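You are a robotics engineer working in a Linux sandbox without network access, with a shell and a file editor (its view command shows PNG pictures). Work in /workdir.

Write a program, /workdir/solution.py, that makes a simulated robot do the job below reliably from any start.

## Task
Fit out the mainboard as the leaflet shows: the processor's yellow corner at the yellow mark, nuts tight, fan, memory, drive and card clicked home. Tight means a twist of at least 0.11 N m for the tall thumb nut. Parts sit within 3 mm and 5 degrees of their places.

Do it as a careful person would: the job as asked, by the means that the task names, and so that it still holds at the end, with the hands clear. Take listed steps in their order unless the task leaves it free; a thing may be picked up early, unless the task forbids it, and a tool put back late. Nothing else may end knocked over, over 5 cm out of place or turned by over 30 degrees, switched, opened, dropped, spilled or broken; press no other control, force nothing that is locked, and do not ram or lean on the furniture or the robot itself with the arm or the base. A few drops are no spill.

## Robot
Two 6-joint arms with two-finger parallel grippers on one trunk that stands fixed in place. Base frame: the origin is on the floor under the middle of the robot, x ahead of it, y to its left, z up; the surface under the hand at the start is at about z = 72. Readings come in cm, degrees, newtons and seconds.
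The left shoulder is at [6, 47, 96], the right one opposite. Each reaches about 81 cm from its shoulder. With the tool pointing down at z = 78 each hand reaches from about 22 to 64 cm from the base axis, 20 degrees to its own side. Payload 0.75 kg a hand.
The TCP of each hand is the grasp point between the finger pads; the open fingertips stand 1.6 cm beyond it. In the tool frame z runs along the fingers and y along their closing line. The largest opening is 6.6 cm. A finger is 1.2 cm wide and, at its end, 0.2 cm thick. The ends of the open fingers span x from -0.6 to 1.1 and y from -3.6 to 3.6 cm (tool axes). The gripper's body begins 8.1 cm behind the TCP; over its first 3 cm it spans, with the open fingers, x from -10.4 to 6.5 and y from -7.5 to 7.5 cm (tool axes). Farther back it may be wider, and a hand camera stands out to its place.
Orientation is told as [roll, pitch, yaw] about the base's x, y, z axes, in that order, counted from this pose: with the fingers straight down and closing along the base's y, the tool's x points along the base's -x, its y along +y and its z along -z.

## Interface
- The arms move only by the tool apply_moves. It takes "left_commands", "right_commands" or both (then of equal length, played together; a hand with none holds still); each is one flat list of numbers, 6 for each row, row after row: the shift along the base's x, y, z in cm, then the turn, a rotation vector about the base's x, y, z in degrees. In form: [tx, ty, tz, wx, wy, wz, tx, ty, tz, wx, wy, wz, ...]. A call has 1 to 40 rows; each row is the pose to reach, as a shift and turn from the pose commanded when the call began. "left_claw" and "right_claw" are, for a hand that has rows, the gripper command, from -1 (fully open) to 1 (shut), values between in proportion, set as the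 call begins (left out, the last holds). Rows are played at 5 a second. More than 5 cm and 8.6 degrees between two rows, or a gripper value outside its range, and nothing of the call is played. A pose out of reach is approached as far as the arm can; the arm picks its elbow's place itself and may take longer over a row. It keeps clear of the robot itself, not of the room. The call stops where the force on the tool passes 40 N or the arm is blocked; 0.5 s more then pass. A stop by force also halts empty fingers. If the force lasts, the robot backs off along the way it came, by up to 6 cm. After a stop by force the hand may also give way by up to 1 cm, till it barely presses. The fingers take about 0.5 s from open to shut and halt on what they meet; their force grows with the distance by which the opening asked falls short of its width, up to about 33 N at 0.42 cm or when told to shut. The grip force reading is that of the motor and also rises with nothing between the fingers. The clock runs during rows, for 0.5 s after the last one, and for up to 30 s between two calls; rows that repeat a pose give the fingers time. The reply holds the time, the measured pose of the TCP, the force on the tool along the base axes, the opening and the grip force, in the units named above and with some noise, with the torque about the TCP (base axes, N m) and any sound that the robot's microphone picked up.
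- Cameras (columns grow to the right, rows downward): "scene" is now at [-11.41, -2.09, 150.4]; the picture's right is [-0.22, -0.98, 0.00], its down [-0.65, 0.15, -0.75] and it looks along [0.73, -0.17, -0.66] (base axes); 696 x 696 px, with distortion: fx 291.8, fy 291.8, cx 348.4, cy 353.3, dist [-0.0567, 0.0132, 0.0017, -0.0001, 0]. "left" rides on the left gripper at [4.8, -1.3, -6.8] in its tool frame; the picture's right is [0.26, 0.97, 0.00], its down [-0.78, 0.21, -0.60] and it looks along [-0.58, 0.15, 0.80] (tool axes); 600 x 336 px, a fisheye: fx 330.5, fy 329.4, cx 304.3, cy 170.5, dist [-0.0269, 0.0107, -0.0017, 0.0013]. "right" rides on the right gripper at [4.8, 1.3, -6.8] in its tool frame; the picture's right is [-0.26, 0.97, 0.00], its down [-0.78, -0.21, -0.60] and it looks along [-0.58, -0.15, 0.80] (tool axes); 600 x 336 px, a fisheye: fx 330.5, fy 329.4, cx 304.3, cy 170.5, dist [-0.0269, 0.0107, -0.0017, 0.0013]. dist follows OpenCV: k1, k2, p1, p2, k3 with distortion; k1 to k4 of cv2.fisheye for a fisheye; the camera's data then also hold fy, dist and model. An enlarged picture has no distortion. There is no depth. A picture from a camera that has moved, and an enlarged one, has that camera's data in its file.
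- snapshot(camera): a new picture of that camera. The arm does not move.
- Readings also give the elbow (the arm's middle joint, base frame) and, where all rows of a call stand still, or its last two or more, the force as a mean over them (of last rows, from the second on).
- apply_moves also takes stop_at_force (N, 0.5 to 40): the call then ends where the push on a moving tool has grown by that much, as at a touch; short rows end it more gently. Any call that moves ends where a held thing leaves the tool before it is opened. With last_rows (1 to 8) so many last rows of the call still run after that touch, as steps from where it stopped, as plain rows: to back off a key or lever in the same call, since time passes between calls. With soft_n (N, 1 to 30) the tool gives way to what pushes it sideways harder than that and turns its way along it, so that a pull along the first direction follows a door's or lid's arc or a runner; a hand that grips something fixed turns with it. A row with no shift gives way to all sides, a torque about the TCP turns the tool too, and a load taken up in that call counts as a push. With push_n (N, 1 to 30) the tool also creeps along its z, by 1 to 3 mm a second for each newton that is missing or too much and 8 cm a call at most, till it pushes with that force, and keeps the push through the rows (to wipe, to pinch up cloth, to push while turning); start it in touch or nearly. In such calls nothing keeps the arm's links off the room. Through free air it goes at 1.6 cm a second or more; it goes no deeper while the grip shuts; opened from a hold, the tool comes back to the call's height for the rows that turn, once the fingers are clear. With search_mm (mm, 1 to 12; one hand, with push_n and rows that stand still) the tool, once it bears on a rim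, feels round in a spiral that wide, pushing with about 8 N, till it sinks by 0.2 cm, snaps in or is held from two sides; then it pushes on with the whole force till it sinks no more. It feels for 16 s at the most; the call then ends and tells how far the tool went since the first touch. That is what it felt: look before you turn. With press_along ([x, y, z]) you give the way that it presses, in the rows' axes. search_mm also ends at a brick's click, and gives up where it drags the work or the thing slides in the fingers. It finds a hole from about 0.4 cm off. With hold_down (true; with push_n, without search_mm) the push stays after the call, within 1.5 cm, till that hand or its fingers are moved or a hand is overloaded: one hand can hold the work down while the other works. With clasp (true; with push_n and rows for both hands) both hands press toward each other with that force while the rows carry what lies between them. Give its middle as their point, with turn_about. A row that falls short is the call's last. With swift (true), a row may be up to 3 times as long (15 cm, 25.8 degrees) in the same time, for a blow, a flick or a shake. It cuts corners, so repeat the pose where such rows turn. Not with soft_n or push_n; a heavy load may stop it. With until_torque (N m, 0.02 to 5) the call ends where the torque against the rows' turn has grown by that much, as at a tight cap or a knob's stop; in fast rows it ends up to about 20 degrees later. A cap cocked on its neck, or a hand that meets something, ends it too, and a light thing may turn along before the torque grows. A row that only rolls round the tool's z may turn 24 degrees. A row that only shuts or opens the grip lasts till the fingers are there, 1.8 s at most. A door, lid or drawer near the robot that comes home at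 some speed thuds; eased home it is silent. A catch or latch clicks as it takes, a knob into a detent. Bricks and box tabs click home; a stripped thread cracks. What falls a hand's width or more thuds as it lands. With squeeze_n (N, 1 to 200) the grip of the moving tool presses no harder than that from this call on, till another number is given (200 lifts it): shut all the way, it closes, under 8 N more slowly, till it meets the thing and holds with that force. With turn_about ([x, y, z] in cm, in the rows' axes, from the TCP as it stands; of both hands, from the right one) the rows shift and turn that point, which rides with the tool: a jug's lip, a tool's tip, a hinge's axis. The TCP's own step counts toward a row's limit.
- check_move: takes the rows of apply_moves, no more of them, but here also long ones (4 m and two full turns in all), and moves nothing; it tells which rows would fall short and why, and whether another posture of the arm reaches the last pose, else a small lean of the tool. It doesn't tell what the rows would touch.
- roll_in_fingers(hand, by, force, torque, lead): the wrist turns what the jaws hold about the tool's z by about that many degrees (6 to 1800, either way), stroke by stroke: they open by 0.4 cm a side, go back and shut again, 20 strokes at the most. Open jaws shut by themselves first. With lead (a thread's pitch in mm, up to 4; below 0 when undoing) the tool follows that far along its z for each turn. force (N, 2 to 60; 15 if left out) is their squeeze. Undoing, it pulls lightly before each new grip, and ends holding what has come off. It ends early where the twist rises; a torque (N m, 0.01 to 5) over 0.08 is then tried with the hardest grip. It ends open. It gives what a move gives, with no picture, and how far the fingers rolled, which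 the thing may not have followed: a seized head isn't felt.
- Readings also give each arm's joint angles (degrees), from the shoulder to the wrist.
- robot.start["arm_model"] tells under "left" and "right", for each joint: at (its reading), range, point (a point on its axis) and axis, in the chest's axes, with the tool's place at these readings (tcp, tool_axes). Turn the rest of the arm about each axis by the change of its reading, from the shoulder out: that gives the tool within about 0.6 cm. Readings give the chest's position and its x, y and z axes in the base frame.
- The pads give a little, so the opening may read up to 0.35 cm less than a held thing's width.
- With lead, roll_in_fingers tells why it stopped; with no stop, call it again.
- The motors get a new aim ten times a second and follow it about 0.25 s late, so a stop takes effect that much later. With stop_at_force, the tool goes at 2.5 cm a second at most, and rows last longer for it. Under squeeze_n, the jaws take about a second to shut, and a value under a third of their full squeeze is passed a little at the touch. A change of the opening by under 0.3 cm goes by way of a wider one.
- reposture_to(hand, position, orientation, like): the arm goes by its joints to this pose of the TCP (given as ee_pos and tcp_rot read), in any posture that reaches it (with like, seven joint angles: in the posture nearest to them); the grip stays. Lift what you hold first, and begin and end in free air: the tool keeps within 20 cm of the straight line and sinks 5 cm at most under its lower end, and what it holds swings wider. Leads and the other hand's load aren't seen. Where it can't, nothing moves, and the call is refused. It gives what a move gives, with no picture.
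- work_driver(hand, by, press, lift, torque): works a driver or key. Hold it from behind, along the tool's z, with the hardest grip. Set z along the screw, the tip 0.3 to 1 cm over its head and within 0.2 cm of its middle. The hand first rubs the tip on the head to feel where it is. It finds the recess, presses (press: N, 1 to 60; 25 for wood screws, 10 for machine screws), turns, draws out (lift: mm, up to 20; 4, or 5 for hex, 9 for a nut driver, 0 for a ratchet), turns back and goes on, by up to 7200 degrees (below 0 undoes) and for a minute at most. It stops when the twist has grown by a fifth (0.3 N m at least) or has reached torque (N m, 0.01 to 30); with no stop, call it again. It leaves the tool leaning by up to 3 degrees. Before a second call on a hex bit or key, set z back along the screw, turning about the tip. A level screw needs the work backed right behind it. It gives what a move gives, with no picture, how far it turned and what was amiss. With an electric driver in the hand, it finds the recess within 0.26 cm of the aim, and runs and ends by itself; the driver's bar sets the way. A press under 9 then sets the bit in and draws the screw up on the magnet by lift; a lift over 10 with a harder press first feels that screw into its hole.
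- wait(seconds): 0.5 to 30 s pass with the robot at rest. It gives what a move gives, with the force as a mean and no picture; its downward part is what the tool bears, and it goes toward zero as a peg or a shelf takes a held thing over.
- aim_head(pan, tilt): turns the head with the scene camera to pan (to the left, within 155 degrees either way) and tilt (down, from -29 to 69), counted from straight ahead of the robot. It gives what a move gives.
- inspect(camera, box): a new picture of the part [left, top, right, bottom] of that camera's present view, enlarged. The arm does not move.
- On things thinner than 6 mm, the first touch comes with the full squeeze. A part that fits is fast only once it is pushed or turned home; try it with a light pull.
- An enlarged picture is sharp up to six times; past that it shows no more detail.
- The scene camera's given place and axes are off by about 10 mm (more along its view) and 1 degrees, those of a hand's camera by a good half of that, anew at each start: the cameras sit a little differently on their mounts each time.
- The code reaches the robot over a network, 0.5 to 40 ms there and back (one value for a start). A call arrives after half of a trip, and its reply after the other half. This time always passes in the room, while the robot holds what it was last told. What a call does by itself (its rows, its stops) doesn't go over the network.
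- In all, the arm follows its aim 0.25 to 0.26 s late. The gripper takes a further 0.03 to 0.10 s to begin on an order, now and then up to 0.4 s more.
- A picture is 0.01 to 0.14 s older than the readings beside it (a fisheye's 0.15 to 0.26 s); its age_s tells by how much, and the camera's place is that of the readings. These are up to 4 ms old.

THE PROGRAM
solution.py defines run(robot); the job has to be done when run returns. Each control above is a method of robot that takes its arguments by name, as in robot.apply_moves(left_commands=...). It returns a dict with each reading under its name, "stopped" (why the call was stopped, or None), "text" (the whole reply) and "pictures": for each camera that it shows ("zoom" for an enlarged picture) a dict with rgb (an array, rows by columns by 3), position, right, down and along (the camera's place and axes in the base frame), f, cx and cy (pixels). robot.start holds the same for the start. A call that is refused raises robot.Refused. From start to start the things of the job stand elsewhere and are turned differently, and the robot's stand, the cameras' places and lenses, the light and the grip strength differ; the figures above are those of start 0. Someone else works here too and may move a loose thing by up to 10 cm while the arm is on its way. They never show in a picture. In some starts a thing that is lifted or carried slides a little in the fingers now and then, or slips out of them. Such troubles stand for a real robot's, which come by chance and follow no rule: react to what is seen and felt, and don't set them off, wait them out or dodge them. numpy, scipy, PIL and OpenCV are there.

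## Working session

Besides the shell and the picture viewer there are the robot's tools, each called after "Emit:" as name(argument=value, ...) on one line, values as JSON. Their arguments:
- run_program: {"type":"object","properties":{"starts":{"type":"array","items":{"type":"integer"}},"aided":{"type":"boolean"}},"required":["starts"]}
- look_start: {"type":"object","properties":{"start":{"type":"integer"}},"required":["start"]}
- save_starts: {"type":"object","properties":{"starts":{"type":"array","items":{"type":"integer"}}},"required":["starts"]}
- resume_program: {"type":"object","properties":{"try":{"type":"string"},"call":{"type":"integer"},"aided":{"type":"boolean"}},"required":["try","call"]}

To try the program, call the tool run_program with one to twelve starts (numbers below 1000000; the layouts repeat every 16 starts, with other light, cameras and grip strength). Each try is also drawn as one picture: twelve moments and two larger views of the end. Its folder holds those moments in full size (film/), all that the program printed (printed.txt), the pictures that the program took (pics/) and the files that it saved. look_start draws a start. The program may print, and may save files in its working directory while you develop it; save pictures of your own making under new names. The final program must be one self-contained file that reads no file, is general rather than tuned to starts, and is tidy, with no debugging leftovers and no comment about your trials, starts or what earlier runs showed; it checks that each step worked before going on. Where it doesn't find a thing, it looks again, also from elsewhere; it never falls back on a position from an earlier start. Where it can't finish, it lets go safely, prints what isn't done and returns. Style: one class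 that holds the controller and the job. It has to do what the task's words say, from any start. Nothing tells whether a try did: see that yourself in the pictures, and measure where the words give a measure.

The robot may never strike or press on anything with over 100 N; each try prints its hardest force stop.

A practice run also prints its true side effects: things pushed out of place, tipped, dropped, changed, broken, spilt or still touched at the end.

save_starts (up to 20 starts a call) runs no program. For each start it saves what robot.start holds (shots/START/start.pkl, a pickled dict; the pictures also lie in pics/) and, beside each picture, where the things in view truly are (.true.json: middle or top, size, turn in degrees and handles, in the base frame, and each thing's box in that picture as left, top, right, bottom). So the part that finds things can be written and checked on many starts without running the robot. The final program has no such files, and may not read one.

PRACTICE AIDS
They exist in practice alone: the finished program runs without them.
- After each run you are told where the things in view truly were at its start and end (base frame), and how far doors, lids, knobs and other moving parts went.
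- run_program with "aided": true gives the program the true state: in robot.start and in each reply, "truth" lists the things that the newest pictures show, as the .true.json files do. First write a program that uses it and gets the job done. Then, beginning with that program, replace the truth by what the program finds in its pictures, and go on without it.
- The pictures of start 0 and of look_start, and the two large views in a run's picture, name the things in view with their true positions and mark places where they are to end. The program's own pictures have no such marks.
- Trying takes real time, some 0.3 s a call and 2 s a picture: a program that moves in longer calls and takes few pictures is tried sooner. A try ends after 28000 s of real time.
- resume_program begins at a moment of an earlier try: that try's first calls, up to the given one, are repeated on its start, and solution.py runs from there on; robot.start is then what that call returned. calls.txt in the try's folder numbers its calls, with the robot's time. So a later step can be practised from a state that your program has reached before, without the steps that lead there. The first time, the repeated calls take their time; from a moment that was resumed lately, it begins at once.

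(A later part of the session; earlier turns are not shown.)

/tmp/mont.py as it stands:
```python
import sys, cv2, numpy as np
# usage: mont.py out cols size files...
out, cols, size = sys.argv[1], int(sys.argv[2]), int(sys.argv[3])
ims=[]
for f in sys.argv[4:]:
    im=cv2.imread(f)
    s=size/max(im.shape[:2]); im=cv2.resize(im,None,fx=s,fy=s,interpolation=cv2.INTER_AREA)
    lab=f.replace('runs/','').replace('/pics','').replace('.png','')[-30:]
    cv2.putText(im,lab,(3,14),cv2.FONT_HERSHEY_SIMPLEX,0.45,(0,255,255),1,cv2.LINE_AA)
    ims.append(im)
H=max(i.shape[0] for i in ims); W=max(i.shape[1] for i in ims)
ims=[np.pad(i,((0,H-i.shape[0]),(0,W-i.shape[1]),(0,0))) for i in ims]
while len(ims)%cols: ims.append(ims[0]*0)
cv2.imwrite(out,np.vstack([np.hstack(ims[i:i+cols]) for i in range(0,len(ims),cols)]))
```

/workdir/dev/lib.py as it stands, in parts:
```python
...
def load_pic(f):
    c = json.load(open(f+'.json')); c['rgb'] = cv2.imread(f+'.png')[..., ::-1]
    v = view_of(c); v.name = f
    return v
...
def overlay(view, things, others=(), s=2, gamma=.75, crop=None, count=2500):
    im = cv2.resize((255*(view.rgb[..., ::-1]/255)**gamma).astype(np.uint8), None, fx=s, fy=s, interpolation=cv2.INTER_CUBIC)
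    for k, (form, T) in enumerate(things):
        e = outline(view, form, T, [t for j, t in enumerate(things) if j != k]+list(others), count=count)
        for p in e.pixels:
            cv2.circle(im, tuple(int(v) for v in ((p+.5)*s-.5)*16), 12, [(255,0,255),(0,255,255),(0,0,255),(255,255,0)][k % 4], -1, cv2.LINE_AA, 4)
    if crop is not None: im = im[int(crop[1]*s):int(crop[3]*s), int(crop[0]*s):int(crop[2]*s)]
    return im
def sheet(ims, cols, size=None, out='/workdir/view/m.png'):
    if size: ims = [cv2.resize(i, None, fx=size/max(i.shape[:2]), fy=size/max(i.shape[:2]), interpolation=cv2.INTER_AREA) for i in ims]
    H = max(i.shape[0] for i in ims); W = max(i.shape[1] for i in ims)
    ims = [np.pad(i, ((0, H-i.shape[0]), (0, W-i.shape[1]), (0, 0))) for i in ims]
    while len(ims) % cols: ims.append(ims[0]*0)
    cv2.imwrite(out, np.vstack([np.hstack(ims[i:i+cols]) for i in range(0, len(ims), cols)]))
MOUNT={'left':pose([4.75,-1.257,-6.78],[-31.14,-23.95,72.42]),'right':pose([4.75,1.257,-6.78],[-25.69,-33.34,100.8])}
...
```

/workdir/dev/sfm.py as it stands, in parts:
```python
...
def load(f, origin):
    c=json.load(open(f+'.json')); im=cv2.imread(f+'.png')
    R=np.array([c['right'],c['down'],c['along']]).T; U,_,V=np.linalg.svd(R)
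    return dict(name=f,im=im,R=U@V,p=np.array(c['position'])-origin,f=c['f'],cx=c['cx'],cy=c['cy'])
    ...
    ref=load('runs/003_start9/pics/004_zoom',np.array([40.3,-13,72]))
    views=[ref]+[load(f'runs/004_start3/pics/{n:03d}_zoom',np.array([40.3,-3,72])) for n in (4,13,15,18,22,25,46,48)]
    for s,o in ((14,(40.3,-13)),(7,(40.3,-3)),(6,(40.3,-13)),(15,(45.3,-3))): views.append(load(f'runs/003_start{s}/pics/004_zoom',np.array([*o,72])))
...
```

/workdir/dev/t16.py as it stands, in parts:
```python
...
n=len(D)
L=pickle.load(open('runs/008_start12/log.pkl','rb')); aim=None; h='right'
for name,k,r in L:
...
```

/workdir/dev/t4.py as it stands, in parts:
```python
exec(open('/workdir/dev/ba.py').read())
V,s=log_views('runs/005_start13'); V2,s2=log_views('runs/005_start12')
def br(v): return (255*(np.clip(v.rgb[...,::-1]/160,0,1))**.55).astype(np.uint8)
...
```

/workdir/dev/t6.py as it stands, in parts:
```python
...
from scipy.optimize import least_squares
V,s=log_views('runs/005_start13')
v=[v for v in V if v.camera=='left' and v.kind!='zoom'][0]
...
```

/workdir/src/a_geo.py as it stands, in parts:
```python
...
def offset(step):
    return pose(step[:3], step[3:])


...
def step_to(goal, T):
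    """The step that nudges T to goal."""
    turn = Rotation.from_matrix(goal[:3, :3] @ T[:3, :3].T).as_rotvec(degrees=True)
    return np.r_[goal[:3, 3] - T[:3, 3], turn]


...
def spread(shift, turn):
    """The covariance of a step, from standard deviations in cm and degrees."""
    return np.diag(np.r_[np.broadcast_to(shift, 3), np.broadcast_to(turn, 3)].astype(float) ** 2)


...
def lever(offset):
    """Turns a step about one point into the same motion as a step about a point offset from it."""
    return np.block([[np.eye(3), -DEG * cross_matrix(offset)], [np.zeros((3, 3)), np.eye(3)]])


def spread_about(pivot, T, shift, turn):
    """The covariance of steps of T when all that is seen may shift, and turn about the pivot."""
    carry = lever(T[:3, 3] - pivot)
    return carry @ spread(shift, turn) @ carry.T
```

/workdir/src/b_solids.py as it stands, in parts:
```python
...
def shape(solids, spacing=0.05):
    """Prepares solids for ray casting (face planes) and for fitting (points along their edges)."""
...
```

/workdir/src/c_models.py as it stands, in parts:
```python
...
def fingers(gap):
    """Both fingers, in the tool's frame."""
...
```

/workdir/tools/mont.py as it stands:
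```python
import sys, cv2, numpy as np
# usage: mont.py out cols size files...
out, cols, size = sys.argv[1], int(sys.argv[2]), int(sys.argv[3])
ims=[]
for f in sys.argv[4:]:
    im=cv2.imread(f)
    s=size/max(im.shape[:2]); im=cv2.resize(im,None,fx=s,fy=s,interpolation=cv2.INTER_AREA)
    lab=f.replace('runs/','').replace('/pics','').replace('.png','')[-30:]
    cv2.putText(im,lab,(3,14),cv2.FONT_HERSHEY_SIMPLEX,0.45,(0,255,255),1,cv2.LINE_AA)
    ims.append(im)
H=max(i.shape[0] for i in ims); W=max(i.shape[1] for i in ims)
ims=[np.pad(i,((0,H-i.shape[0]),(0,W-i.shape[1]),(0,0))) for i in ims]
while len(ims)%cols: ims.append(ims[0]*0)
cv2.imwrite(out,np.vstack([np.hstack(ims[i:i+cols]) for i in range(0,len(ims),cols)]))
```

```bash
cd /workdir/runs/009_start7; sed -e "s/'stops so far[^']*',\? \?//; s/(the readings are from after the stop); the commanded pose is now the measured one//" log.txt | grep -v '\[\]$' | cut -c1-200; ls
```

```text
[3 4s] processor left 25
[5 9s] sight processor True 0.82 500 [-0.25 -0.08  0.7  -2.4  -5.96 -0.87]
[7 12s] sight processor False 0.5 652 [ 0.53  0.18 -0.2   1.29  4.06 -0.34]
[14 22s] apply_moves ['stopped in row 3 (left hand): the force on the tool passed its limit at 40 N ']
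[14 22s] at grasp [-0.03  0.34 -1.3   0.4   0.38  0.39]
[15 24s] gap 3.62 28.1
[17 26s] sight processor False 0.66 797 [-0.05 -0.08  0.2  -0.34 -7.46  0.56]
[17 26s] checkpoint picked
[18 29s] apply_moves ['stopped in row 8 (left hand): the force on the tool passed its limit at 40 N ']
[19 29s] sight processor True 0.76 797 [-0.01  0.   -0.02  0.5  -0.2  -0.09]
[20 31s] apply_moves ['stopped in row 6 (left hand): the force on the tool passed its limit at 47 N ']
[21 32s] apply_moves ['stopped in row 5 (left hand): the force on the tool passed its limit at 52 N ']
[22 34s] apply_moves ['stopped in row 5 (left hand): the force on the tool passed its limit at 53 N ']
[23 35s] apply_moves ['stopped in row 5 (left hand): the force on the tool passed its limit at 46 N ']
[24 37s] apply_moves ['stopped in row 5 (left hand): the force on the tool passed its limit at 47 N ']
[25 39s] apply_moves ['stopped in row 5 (left hand): the force on the tool passed its limit at 44 N ']
[25 39s] settled [ 1.68 -8.62 -2.93 -4.19 -5.06 -3.64]
[26 39s] sight processor True 0.78 797 [ 0.   -0.01  0.02 -1.89  0.57  0.17]
[27 41s] apply_moves ['stopped in row 5 (left hand): the force on the tool passed its limit at 44 N ']
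[28 42s] apply_moves ['stopped in row 5 (left hand): the force on the tool passed its limit at 47 N ']
[29 44s] apply_moves ['stopped in row 5 (left hand): the force on the tool passed its limit at 46 N ']
[30 45s] apply_moves ['stopped in row 5 (left hand): the force on the tool passed its limit at 43 N ']
[31 47s] apply_moves ['stopped in row 5 (left hand): the force on the tool passed its limit at 50 N ']
[32 48s] apply_moves ['stopped in row 5 (left hand): the force on the tool passed its limit at 46 N ']
[32 48s] settled [ 1.62 -8.41 -3.31 -5.25 -8.26 -6.11]
[33 50s] apply_moves ['stopped in row 6 (left hand): the force on the tool passed its limit at 40 N ']
[33 50s] down 2 [ 1.64 -8.37 -3.76 -5.44 -8.73 -6.48] [-4.3, 3.1, 1.4]
[37 53s] sight processor True 0.38 798 [-0.04 -0.29 -0.67  2.66 -7.28 -5.21]
[37 53s] put [ 1.63 -8.37 -3.77 -5.35 -8.72 -6.48]
[37 53s] checkpoint put
[37 53s] heatsink left 20
[39 60s] sight heatsink True 0.6 872 [-0.39  0.03 -0.49 -5.56  2.48  1.12]
[41 64s] sight heatsink True 0.48 1408 [-0.03 -0.34  0.1  -5.05 -0.15 -0.81]
[48 75s] apply_moves ['stopped in row 7 (left hand): the force on the tool passed its limit at 40 N ']
[48 75s] at grasp [-0.16 -0.11 -2.08 -0.24  0.46 -0.79]
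[49 76s] gap 5.58 27.7
[51 79s] sight heatsink True 0.7 1331 [ 0.15 -0.06  0.4  -1.99 -1.72 -1.46]
[51 79s] checkpoint picked
[53 87s] sight heatsink False 0.77 1304 [ 0.04 -0.11  0.06 -3.55 -1.26  1.1 ]
[59 96s] settled [ 0.08 -0.09 -0.35 -0.11 -0.56 -1.15]
[60 96s] sight heatsink False 0.76 1297 [ 0.01 -0.04  0.01 -1.52 -0.22  0.15]
[65 104s] settled [ 0.   -0.01 -0.04 -0.07 -0.04 -0.14]
[66 106s] down 2 [-0.11  0.04 -0.79  0.5   0.28 -0.08] [-4.9, 7.3, 15.0]
[70 110s] sight heatsink True 0.81 1324 [-0.05  0.11 -0.53  0.03 -3.42  0.12]
[70 110s] put [-0.05 -0.09 -0.26  0.47  3.71 -0.09]
[70 110s] checkpoint put
calls.txt
film
film.png
log.txt
ov_0005.jpg
ov_0007.jpg
ov_0017.jpg
ov_0019.jpg
ov_0026.jpg
ov_0037.jpg
ov_0039.jpg
ov_0041.jpg
ov_0051.jpg
ov_0053.jpg
ov_0060.jpg
ov_0070.jpg
pics
printed.txt
solution.py
state_17.pkl
state_37.pkl
state_51.pkl
state_70.pkl
```

```bash
cd /workdir/runs/009_start7; ls pics | head -4; python3 /workdir/tools/mont.py /workdir/view/m.png 4 450 pics/001*.png pics/002*.png ov_0005.jpg ov_0007.jpg ov_0017.jpg ov_0019.jpg ov_0039.jpg ov_0041.jpg ov_0051.jpg ov_0053.jpg ov_0060.jpg ov_0070.jpg
```

```text
000_left.json
000_left.png
000_right.json
000_right.png[ WARN:0@0.018] global loadsave.cpp:275 findDecoder imread_('pics/001*.png'): can't open/read file: check file path/integrity
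Traceback (most recent call last):
  File "/workdir/tools/mont.py", line 7, in <module>
    s=size/max(im.shape[:2]); im=cv2.resize(im,None,fx=s,fy=s,interpolation=cv2.INTER_AREA)
               ^^^^^^^^
AttributeError: 'NoneType' object has no attribute 'shape'
```

```bash
cd /workdir/runs/009_start7; ls pics | tr '\n' ' '; python3 /workdir/tools/mont.py /workdir/view/m.png 4 450 $(ls pics/*.png | sed -n 4,5p) ov_0005.jpg ov_0007.jpg ov_0017.jpg ov_0019.jpg ov_0039.jpg ov_0041.jpg ov_0051.jpg ov_0053.jpg ov_0060.jpg ov_0070.jpg
```

```text
000_left.json 000_left.png 000_right.json 000_right.png 000_scene.json 000_scene.png 002_left.json 002_left.png 003_right.json 003_right.png 006_left.json 006_left.png 008_zoom.json 008_zoom.png 021_zoom.json 021_zoom.png 023_zoom.json 023_zoom.png 032_zoom.json 032_zoom.png 046_zoom.json 046_zoom.png 049_left.json 049_left.png 051_zoom.json 051_zoom.png 064_zoom.json 064_zoom.png 067_zoom.json 067_zoom.png 075_zoom.json 075_zoom.png 088_zoom.json 088_zoom.png 
```

View /workdir/view/m.png

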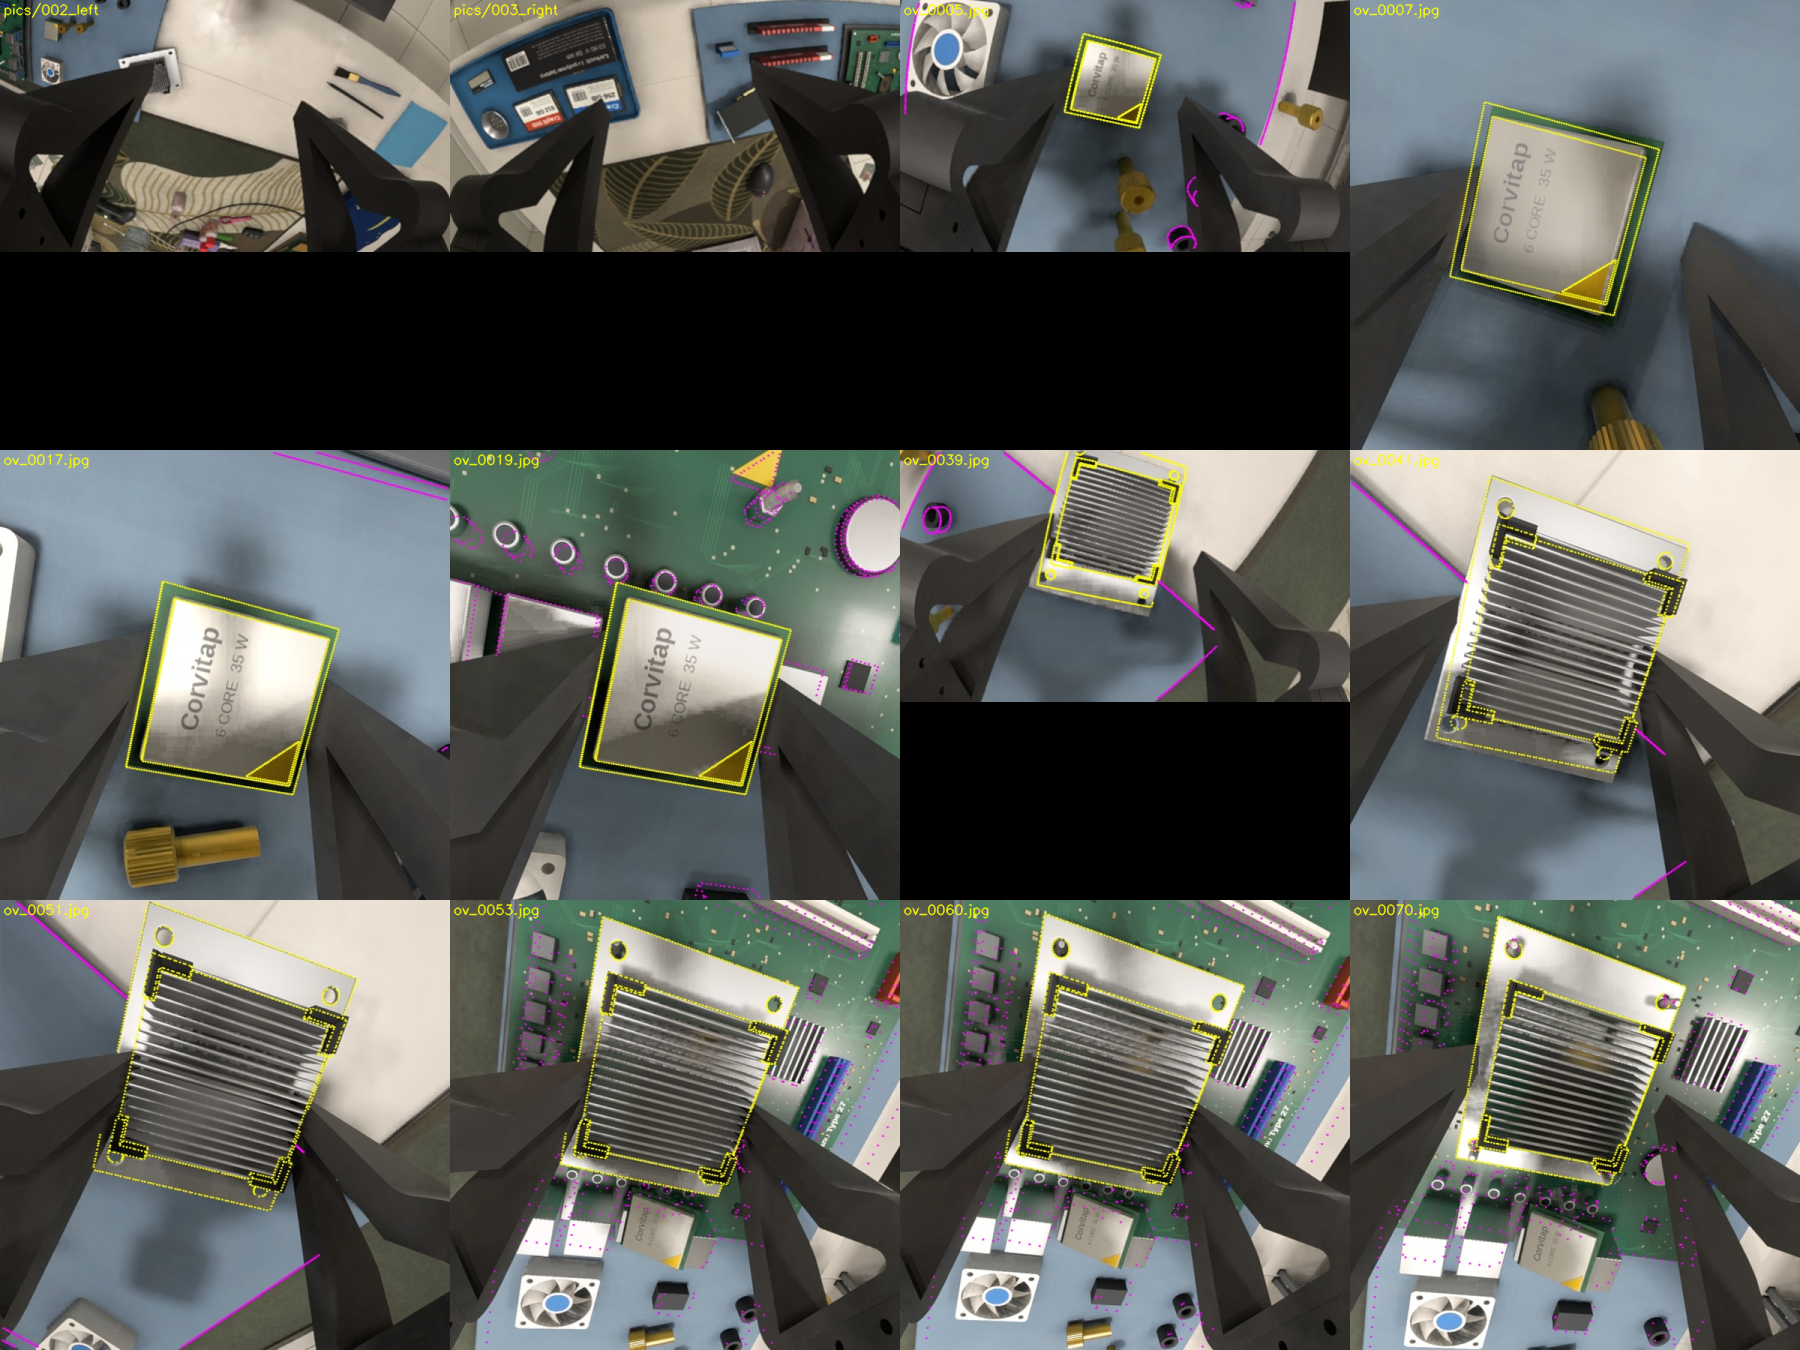

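```bash
cd /workdir; cat > dev/t19.py <<'E'
exec(open('/workdir/dev/harness.py').read())
for n in (17,51):
    d=pickle.load(open(f'runs/009_start7/state_{n}.pkl','rb')); h=d['left']
    print(h.error.reshape(4,6)); print(np.sqrt(np.diag(h.doubt)).reshape(4,6)); print(h.held.grip, h.slack, h.q)
E
python3 dev/t19.py; sed -n 1,22p runs/009_start7/calls.txt | cut -c1-260
```

```text
[[-1.35  1.16  1.12 -0.02 -0.07  0.85]
 [-0.46 -1.9   0.16  3.03 -3.1   2.02]
 [ 0.33 -0.34  0.51 -0.86 -1.07 -0.62]
 [ 0.   -0.   -0.   -0.   -0.02 -0.03]]
[[0.65 0.47 0.36 0.19 0.2  0.75]
 [0.75 0.47 0.36 0.3  0.42 0.41]
 [0.03 0.02 0.01 0.14 0.2  0.08]
 [0.07 0.07 0.07 0.2  0.2  0.2 ]]
[[ 0.05 -0.9   0.42 -0.49]
 [-0.99  0.01  0.13  0.07]
 [-0.12 -0.43 -0.9   2.52]
 [ 0.    0.    0.    1.  ]] [0.16 1.64 0.41 0.24 0.32 0.23] [ 34.96  31.25 109.33  40.85  34.76  83.92]
[[-0.99  0.91  1.51  0.16 -0.22  1.75]
 [-0.82 -0.59 -0.78  2.16 -2.47  2.32]
 [ 0.37 -0.29  0.5  -0.54 -1.33 -0.6 ]
 [-0.01 -0.05  0.12  0.17  0.57 -0.51]]
[[0.61 0.45 0.24 0.15 0.18 0.72]
 [0.71 0.31 0.28 0.17 0.22 0.25]
 [0.03 0.02 0.01 0.11 0.15 0.08]
 [0.05 0.06 0.06 0.17 0.15 0.15]]
[[-0.04  0.92  0.38 -0.54]
 [ 1.    0.04  0.    0.06]
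 [-0.01  0.38 -0.93  4.23]
 [ 0.    0.    0.    1.  ]] [0.15 1.38 0.3  0.1  0.16 0.15] [ 20.42  32.08 103.52  -6.33  61.12 -47.08]
1 3.8 s apply_moves
2 3.8 s snapshot
3 4.5 s snapshot
4 9.4 s apply_moves
5 9.4 s snapshot
6 12.1 s apply_moves
7 12.1 s inspect
8 14.4 s apply_moves
9 15.8 s apply_moves
10 17.1 s apply_moves
11 18.4 s apply_moves
12 19.8 s apply_moves
13 21.1 s apply_moves
14 22.2 s apply_moves
15 23.6 s apply_moves
16 25.9 s apply_moves
17 26.0 s inspect
18 28.6 s apply_moves
19 28.6 s inspect
20 31.0 s apply_moves
21 32.4 s apply_moves
22 33.9 s apply_moves
```

View /workdir/runs/009_start7/film.png

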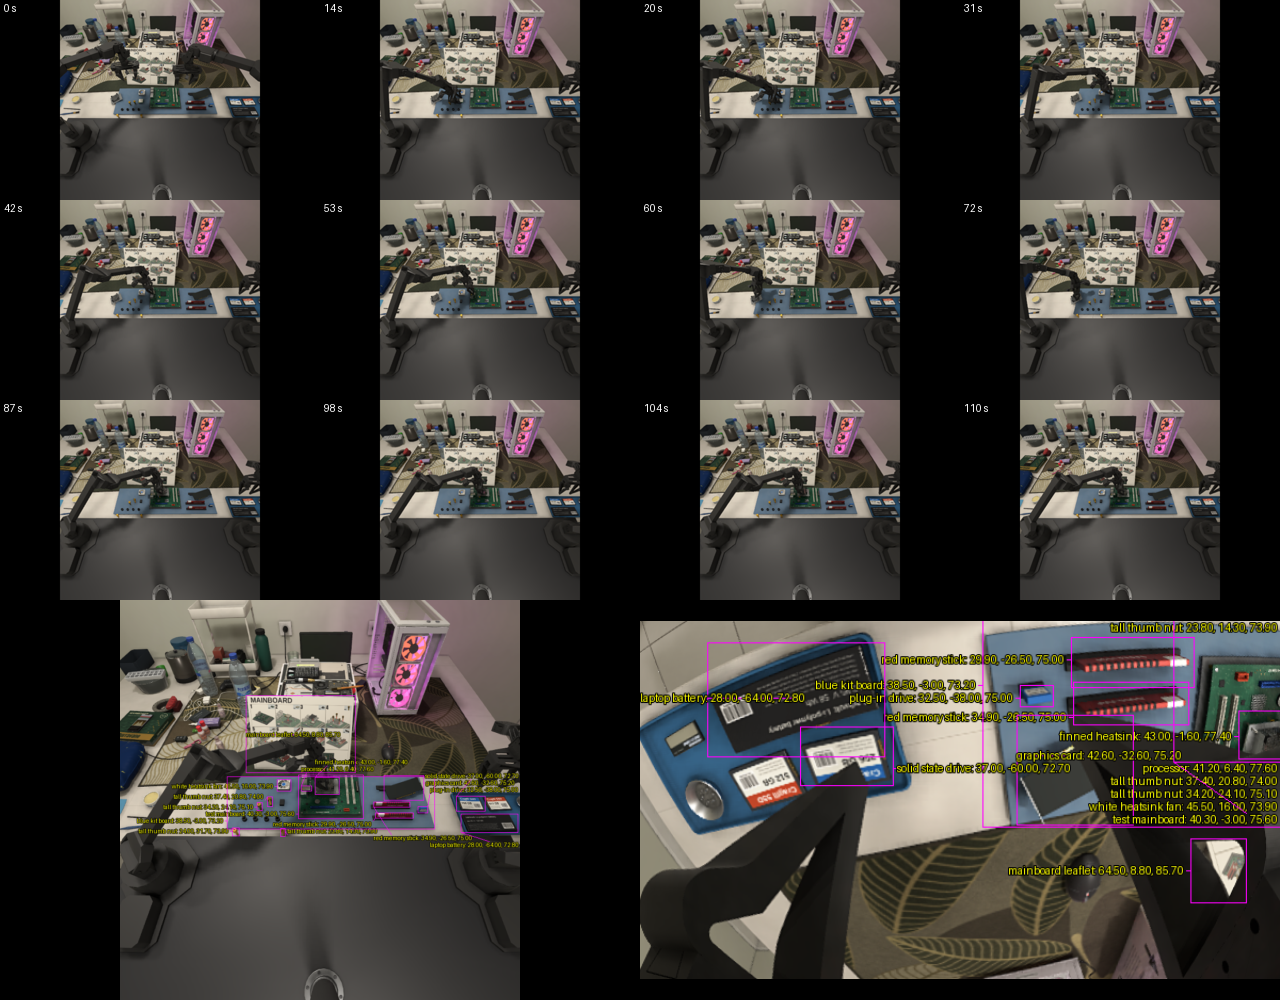

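```bash
cd /workdir; cat > dev/t19.py <<'E'
exec(open('/workdir/dev/harness.py').read())
d=pickle.load(open(f'runs/009_start7/state_17.pkl','rb')); h=d['left']; print(h.mount, step_to(h.mount,MOUNT['left']))
eye=h.mount@offset(h.error[6+6:18]); ims=[]
for f,gap in (('002_left',6.6),('006_left',5.0),('008_zoom',5.0),('021_zoom',3.62)):
    v=load_pic('runs/009_start7/pics/'+f); v.pose=eye; j=shape(fingers(gap))
    ims.append(overlay(v,[(j,np.eye(4))],s=1,gamma=.55,count=400))
    r=fit(v,j,np.eye(4),spread_about(eye[:3,3],np.eye(4),.5,.6)); print(f,r.support,step_to(inv(r.pose)@eye,eye))
sheet(ims,2)
E
python3 dev/t19.py
```

```text
[[ 0.26 -0.78 -0.58  4.65]
 [ 0.97  0.21  0.15 -1.36]
 [ 0.   -0.6   0.8  -6.7 ]
 [ 0.    0.    0.    1.  ]] [-0.1  -0.1   0.08  0.08  0.06 -0.02]
002_left 0.5481365280541702 [ 0.4   0.29 -1.03 -0.28  0.29  0.72]
006_left 0.4027960444636043 [ 0.01 -0.19  0.02 -0.84 -0.12 -1.29]
008_zoom 0.6401452368269578 [ 0.56 -0.1  -1.53 -0.42 -0.04 -0.16]
021_zoom 0.42520753380589016 [-0.04 -0.21 -0.08 -0.97  0.32 -1.48]
```

View /workdir/view/m.png

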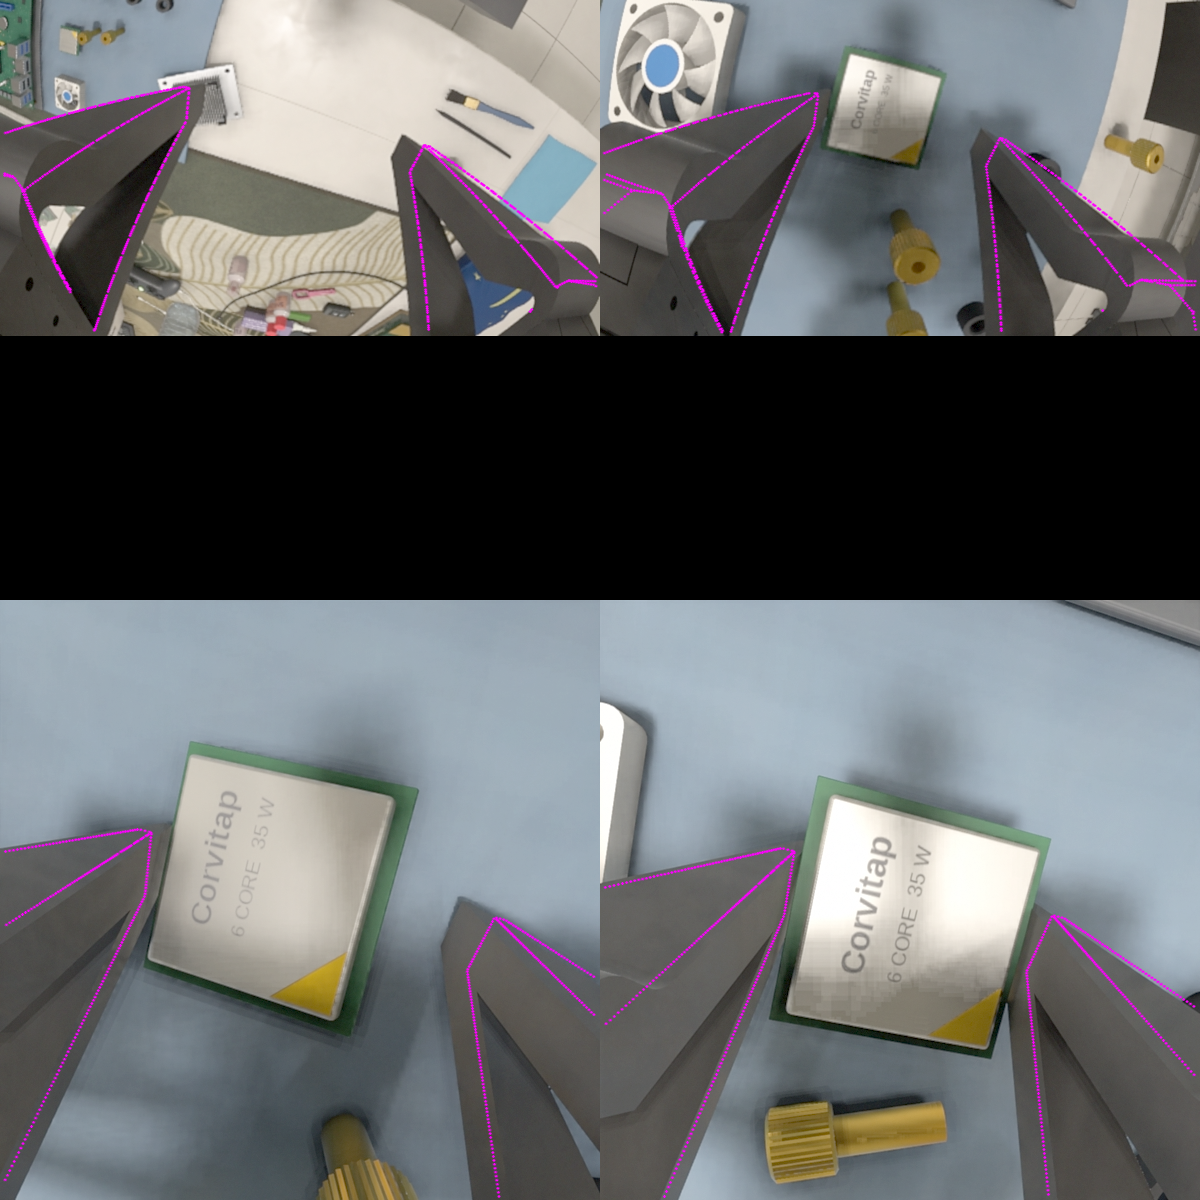

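```bash
cd /workdir; cat > dev/t20.py <<'E'
exec(open('/workdir/dev/harness.py').read())
back=(shape([box(500,500,(60,61),WHITE)],1000),np.eye(4))
def fingerfit(v,eye,gap,others,tries):
    v.pose=eye; j=shape(fingers(gap)); C=np.kron(np.eye(2),eye[:3,:3])
    cov=lever(-eye[:3,3])@C@spread((.4,.4,.8),.6)@C.T@lever(-eye[:3,3]).T
    t=time.time(); r=fit(v,j,np.eye(4),cov,others,tries); e=inv(eye)@inv(r.pose)@eye
    return r,f'{r.support:.2f} {step_to(e,np.eye(4))}'
if __name__=='__main__':
  for f,gap in (('000_left',6.6),('002_left',6.6),('006_left',5.0),('049_left',6.6),('008_zoom',5.0),('021_zoom',3.62)):
    v=load_pic('runs/009_start7/pics/'+f)
    print(f,' | '.join(fingerfit(v,MOUNT['left'],gap,o,n)[1] for o,n in (((),3),([back],3),([back],10))))
  for k in range(8):
    for h in ('left','right'):
        v=load_pic(f'shots/{k}/pics/000_{h}')
        print(k,h[0],' | '.join(fingerfit(v,MOUNT[h],6.6,o,n)[1] for o,n in (((),3),([back],3),([back],10))))
E
python3 dev/t20.py
```

```text
000_left 0.58 [ 0.13  0.14 -1.15 -0.93  0.05 -0.89] | 0.58 [ 0.12  0.13 -1.15 -0.97  0.12 -0.89] | 0.58 [ 0.12  0.13 -1.15 -0.97  0.12 -0.89]
002_left 0.56 [ 0.11  0.16 -1.18 -0.82  0.17 -0.9 ] | 0.48 [ 0.35  0.2  -1.06 -0.38 -0.95 -0.77] | 0.56 [ 0.57  0.04 -0.39 -0.52 -1.16  0.15]
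006_left 0.42 [ 0.24  0.13 -0.95 -0.75 -0.25 -0.56] | 0.42 [ 0.16  0.12 -1.06 -0.84  0.01 -0.68] | 0.42 [ 0.16  0.12 -1.06 -0.84  0.01 -0.68]
049_left 0.58 [ 0.15  0.17 -1.19 -0.82 -0.02 -0.86] | 0.58 [ 0.14  0.17 -1.18 -0.84 -0.01 -0.86] | 0.57 [ 0.14  0.17 -1.18 -0.83  0.02 -0.88]
008_zoom 0.64 [ 0.24  0.14 -0.95 -0.89 -0.65 -0.54] | 0.54 [ 0.25  0.13 -0.95 -0.93 -0.7  -0.58] | 0.54 [ 0.14  0.16 -0.97 -0.88 -0.16 -0.95]
021_zoom 0.32 [-0.12 -0.02  0.03 -0.24  0.72  0.07] | 0.27 [-0.17 -0.01  0.14  0.06  0.91  0.08] | 0.45 [ 0.21  0.2  -1.2  -0.58 -0.52 -0.93]
0 l 0.63 [ 0.29 -0.32 -0.48 -0.18 -0.18 -0.61] | 0.62 [ 0.29 -0.32 -0.47 -0.21 -0.15 -0.62] | 0.62 [ 0.29 -0.32 -0.47 -0.21 -0.15 -0.62]
0 r 0.72 [ 0.24  0.1   0.02 -0.06  0.23  0.27] | 0.71 [ 0.24  0.09  0.02 -0.07  0.24  0.28] | 0.71 [ 0.24  0.09  0.02 -0.07  0.24  0.28]
1 l 0.68 [-0.1   0.08 -0.07 -0.03 -0.34 -0.21] | 0.66 [-0.11  0.07 -0.06 -0.06 -0.3  -0.23] | 0.66 [-0.11  0.07 -0.06 -0.06 -0.3  -0.23]
1 r 0.64 [ 0.46  0.04 -0.54 -0.6   0.22 -0.03] | 0.63 [ 0.46  0.04 -0.53 -0.58  0.17 -0.04] | 0.63 [ 0.46  0.04 -0.53 -0.58  0.17 -0.04]
2 l 0.60 [-0.03  0.7  -0.9  -0.18  0.06  0.23] | 0.60 [-0.03  0.71 -0.91 -0.14  0.08  0.24] | 0.60 [-0.03  0.71 -0.91 -0.1   0.08  0.25]
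2 r 0.68 [ 0.57 -0.07  0.35 -0.28 -0.23  0.36] | 0.68 [ 0.57 -0.07  0.36 -0.28 -0.22  0.36] | 0.68 [ 0.57 -0.07  0.35 -0.28 -0.21  0.36]
3 l 0.60 [ 0.17 -0.31 -0.35  0.07 -0.61 -0.14] | 0.58 [ 0.17 -0.32 -0.34  0.01 -0.62 -0.22] | 0.58 [ 0.17 -0.32 -0.34  0.01 -0.62 -0.22]
3 r 0.73 [-0.29  0.07  0.55 -0.26 -0.01  0.38] | 0.72 [-0.28  0.07  0.55 -0.26 -0.03  0.38] | 0.72 [-0.28  0.07  0.55 -0.26 -0.03  0.38]
4 l 0.69 [-0.08  0.59  0.15  0.17  0.24 -0.04] | 0.68 [-0.07  0.59  0.14  0.18  0.23 -0.03] | 0.68 [-0.07  0.59  0.14  0.18  0.23 -0.03]
4 r 0.68 [ 0.05  0.12 -0.33  0.18  0.12 -0.51] | 0.68 [ 0.05  0.12 -0.33  0.19  0.13 -0.51] | 0.68 [ 0.05  0.12 -0.33  0.2   0.13 -0.51]
5 l 0.65 [-0.44  0.16 -0.16 -0.57  0.18  0.26] | 0.63 [-0.44  0.15 -0.16 -0.61  0.2   0.23] | 0.63 [-0.44  0.15 -0.16 -0.61  0.2   0.23]
5 r 0.69 [-0.33  0.13 -0.04 -0.03  0.08 -0.28] | 0.69 [-0.34  0.13 -0.04 -0.05  0.11 -0.28] | 0.69 [-0.34  0.13 -0.04 -0.05  0.11 -0.28]
6 l 0.60 [ 0.2   0.   -0.64 -0.44  0.47  0.85] | 0.59 [ 0.19 -0.03 -0.62 -0.6   0.47  0.77] | 0.59 [ 0.21  0.03 -0.68 -0.35  0.39  0.85]
6 r 0.45 [-0.58  0.94  1.54  0.73  0.55 -0.14] | 0.79 [-0.41  0.49  1.6  -0.39 -0.23  0.09] | 0.79 [-0.41  0.49  1.6  -0.39 -0.23  0.09]
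7 l 0.58 [ 0.13  0.14 -1.15 -0.93  0.06 -0.88] | 0.58 [ 0.12  0.13 -1.15 -0.97  0.13 -0.89] | 0.58 [ 0.12  0.13 -1.15 -0.97  0.13 -0.89]
7 r 0.53 [-0.02  0.24 -1.07 -0.47  0.17 -0.1 ] | 0.52 [-0.02  0.28 -1.11 -0.31  0.17 -0.15] | 0.52 [-0.02  0.28 -1.11 -0.31  0.17 -0.15]
```

```bash
cd /workdir; cat > dev/t21.py <<'E'
exec(open('/workdir/dev/t20.py').read().split("if __name__")[0])
import copy
def comp(vs):
    v=copy.copy(vs[0]); v.blurred={}
    bright=cv2.GaussianBlur(np.max([w.rgb.max(2) for w in vs],0),(0,0),.8)
    level=cv2.threshold(bright.astype(np.uint8),0,255,cv2.THRESH_OTSU)[0]
    v.rgb=np.repeat(((bright-level)*5+100).clip(0,200)[...,None],3,2); return v,level
ims=[]
sets=[('left',['runs/009_start7/pics/'+f for f in ('000_left','002_left','049_left')]),('right',['runs/009_start7/pics/'+f for f in ('000_right','003_right')])]
for d in ('008_start12','004_start3','005_start12','005_start13'):
    for h in ('left','right'):
        fs=sorted(glob.glob(f'runs/{d}/pics/*_{h}.json')); print(d,h,len(fs))
        if len(fs)>=3: sets.append((h,[f[:-5] for f in fs[:3]]))
for h,fs in sets:
    vs=[load_pic(f) for f in fs]; v,level=comp(vs)
    r,s=fingerfit(v,MOUNT[h],6.6,[back],6); print(fs[0],level,s,'|',fingerfit(vs[0],MOUNT[h],6.6,[back],6)[1])
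    ims.append(overlay(v,[(shape(fingers(6.6)),r.pose)],s=1,count=300))
sheet(ims,3,500)
E
python3 dev/t21.py
```

```text
008_start12 left 3
008_start12 right 5
004_start3 left 1
004_start3 right 4
005_start12 left 15
005_start12 right 15
005_start13 left 15
005_start13 right 15
runs/009_start7/pics/000_left 121.0 0.44 [ 0.07  0.16 -1.18 -0.88  0.36 -0.97] | 0.58 [ 0.12  0.13 -1.15 -0.97  0.12 -0.89]
runs/009_start7/pics/000_right 111.0 0.35 [ 0.09  0.29 -1.14 -0.33 -0.33 -0.05] | 0.52 [-0.02  0.27 -1.11 -0.31  0.16 -0.15]
runs/008_start12/pics/000_left 124.0 0.48 [ 0.44 -0.43  0.18  0.18  0.38 -0.02] | 0.67 [ 0.48 -0.46  0.19  0.01  0.06 -0.15]
runs/008_start12/pics/000_right 116.0 0.22 [-0.09  0.5  -1.13 -0.38 -1.04  0.56] | 0.67 [-0.28 -0.12 -0.13  0.16  0.25 -0.24]
runs/004_start3/pics/000_right 93.0 0.31 [-0.4   0.06  0.6   0.17  0.44 -0.36] | 0.72 [-0.28  0.07  0.55 -0.26 -0.03  0.38]
runs/005_start12/pics/000_left 131.0 0.40 [ 0.38 -0.41  0.16  0.34  0.73 -0.07] | 0.67 [ 0.48 -0.46  0.19  0.01  0.06 -0.15]
runs/005_start12/pics/000_right 125.0 0.39 [-0.16 -0.1  -0.12  0.42 -0.37 -0.14] | 0.67 [-0.28 -0.12 -0.14  0.16  0.26 -0.24]
runs/005_start13/pics/000_left 111.0 0.37 [-0.01  0.36 -1.13 -0.32 -0.38 -0.2 ] | 0.54 [-0.03  0.34 -1.07 -0.36 -0.28 -0.26]
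runs/005_start13/pics/000_right 105.0 0.26 [ 0.31 -0.23  0.01 -1.09 -1.07  0.85] | 0.62 [-0.1   0.14 -0.89 -0.77 -0.33 -0.33]
```

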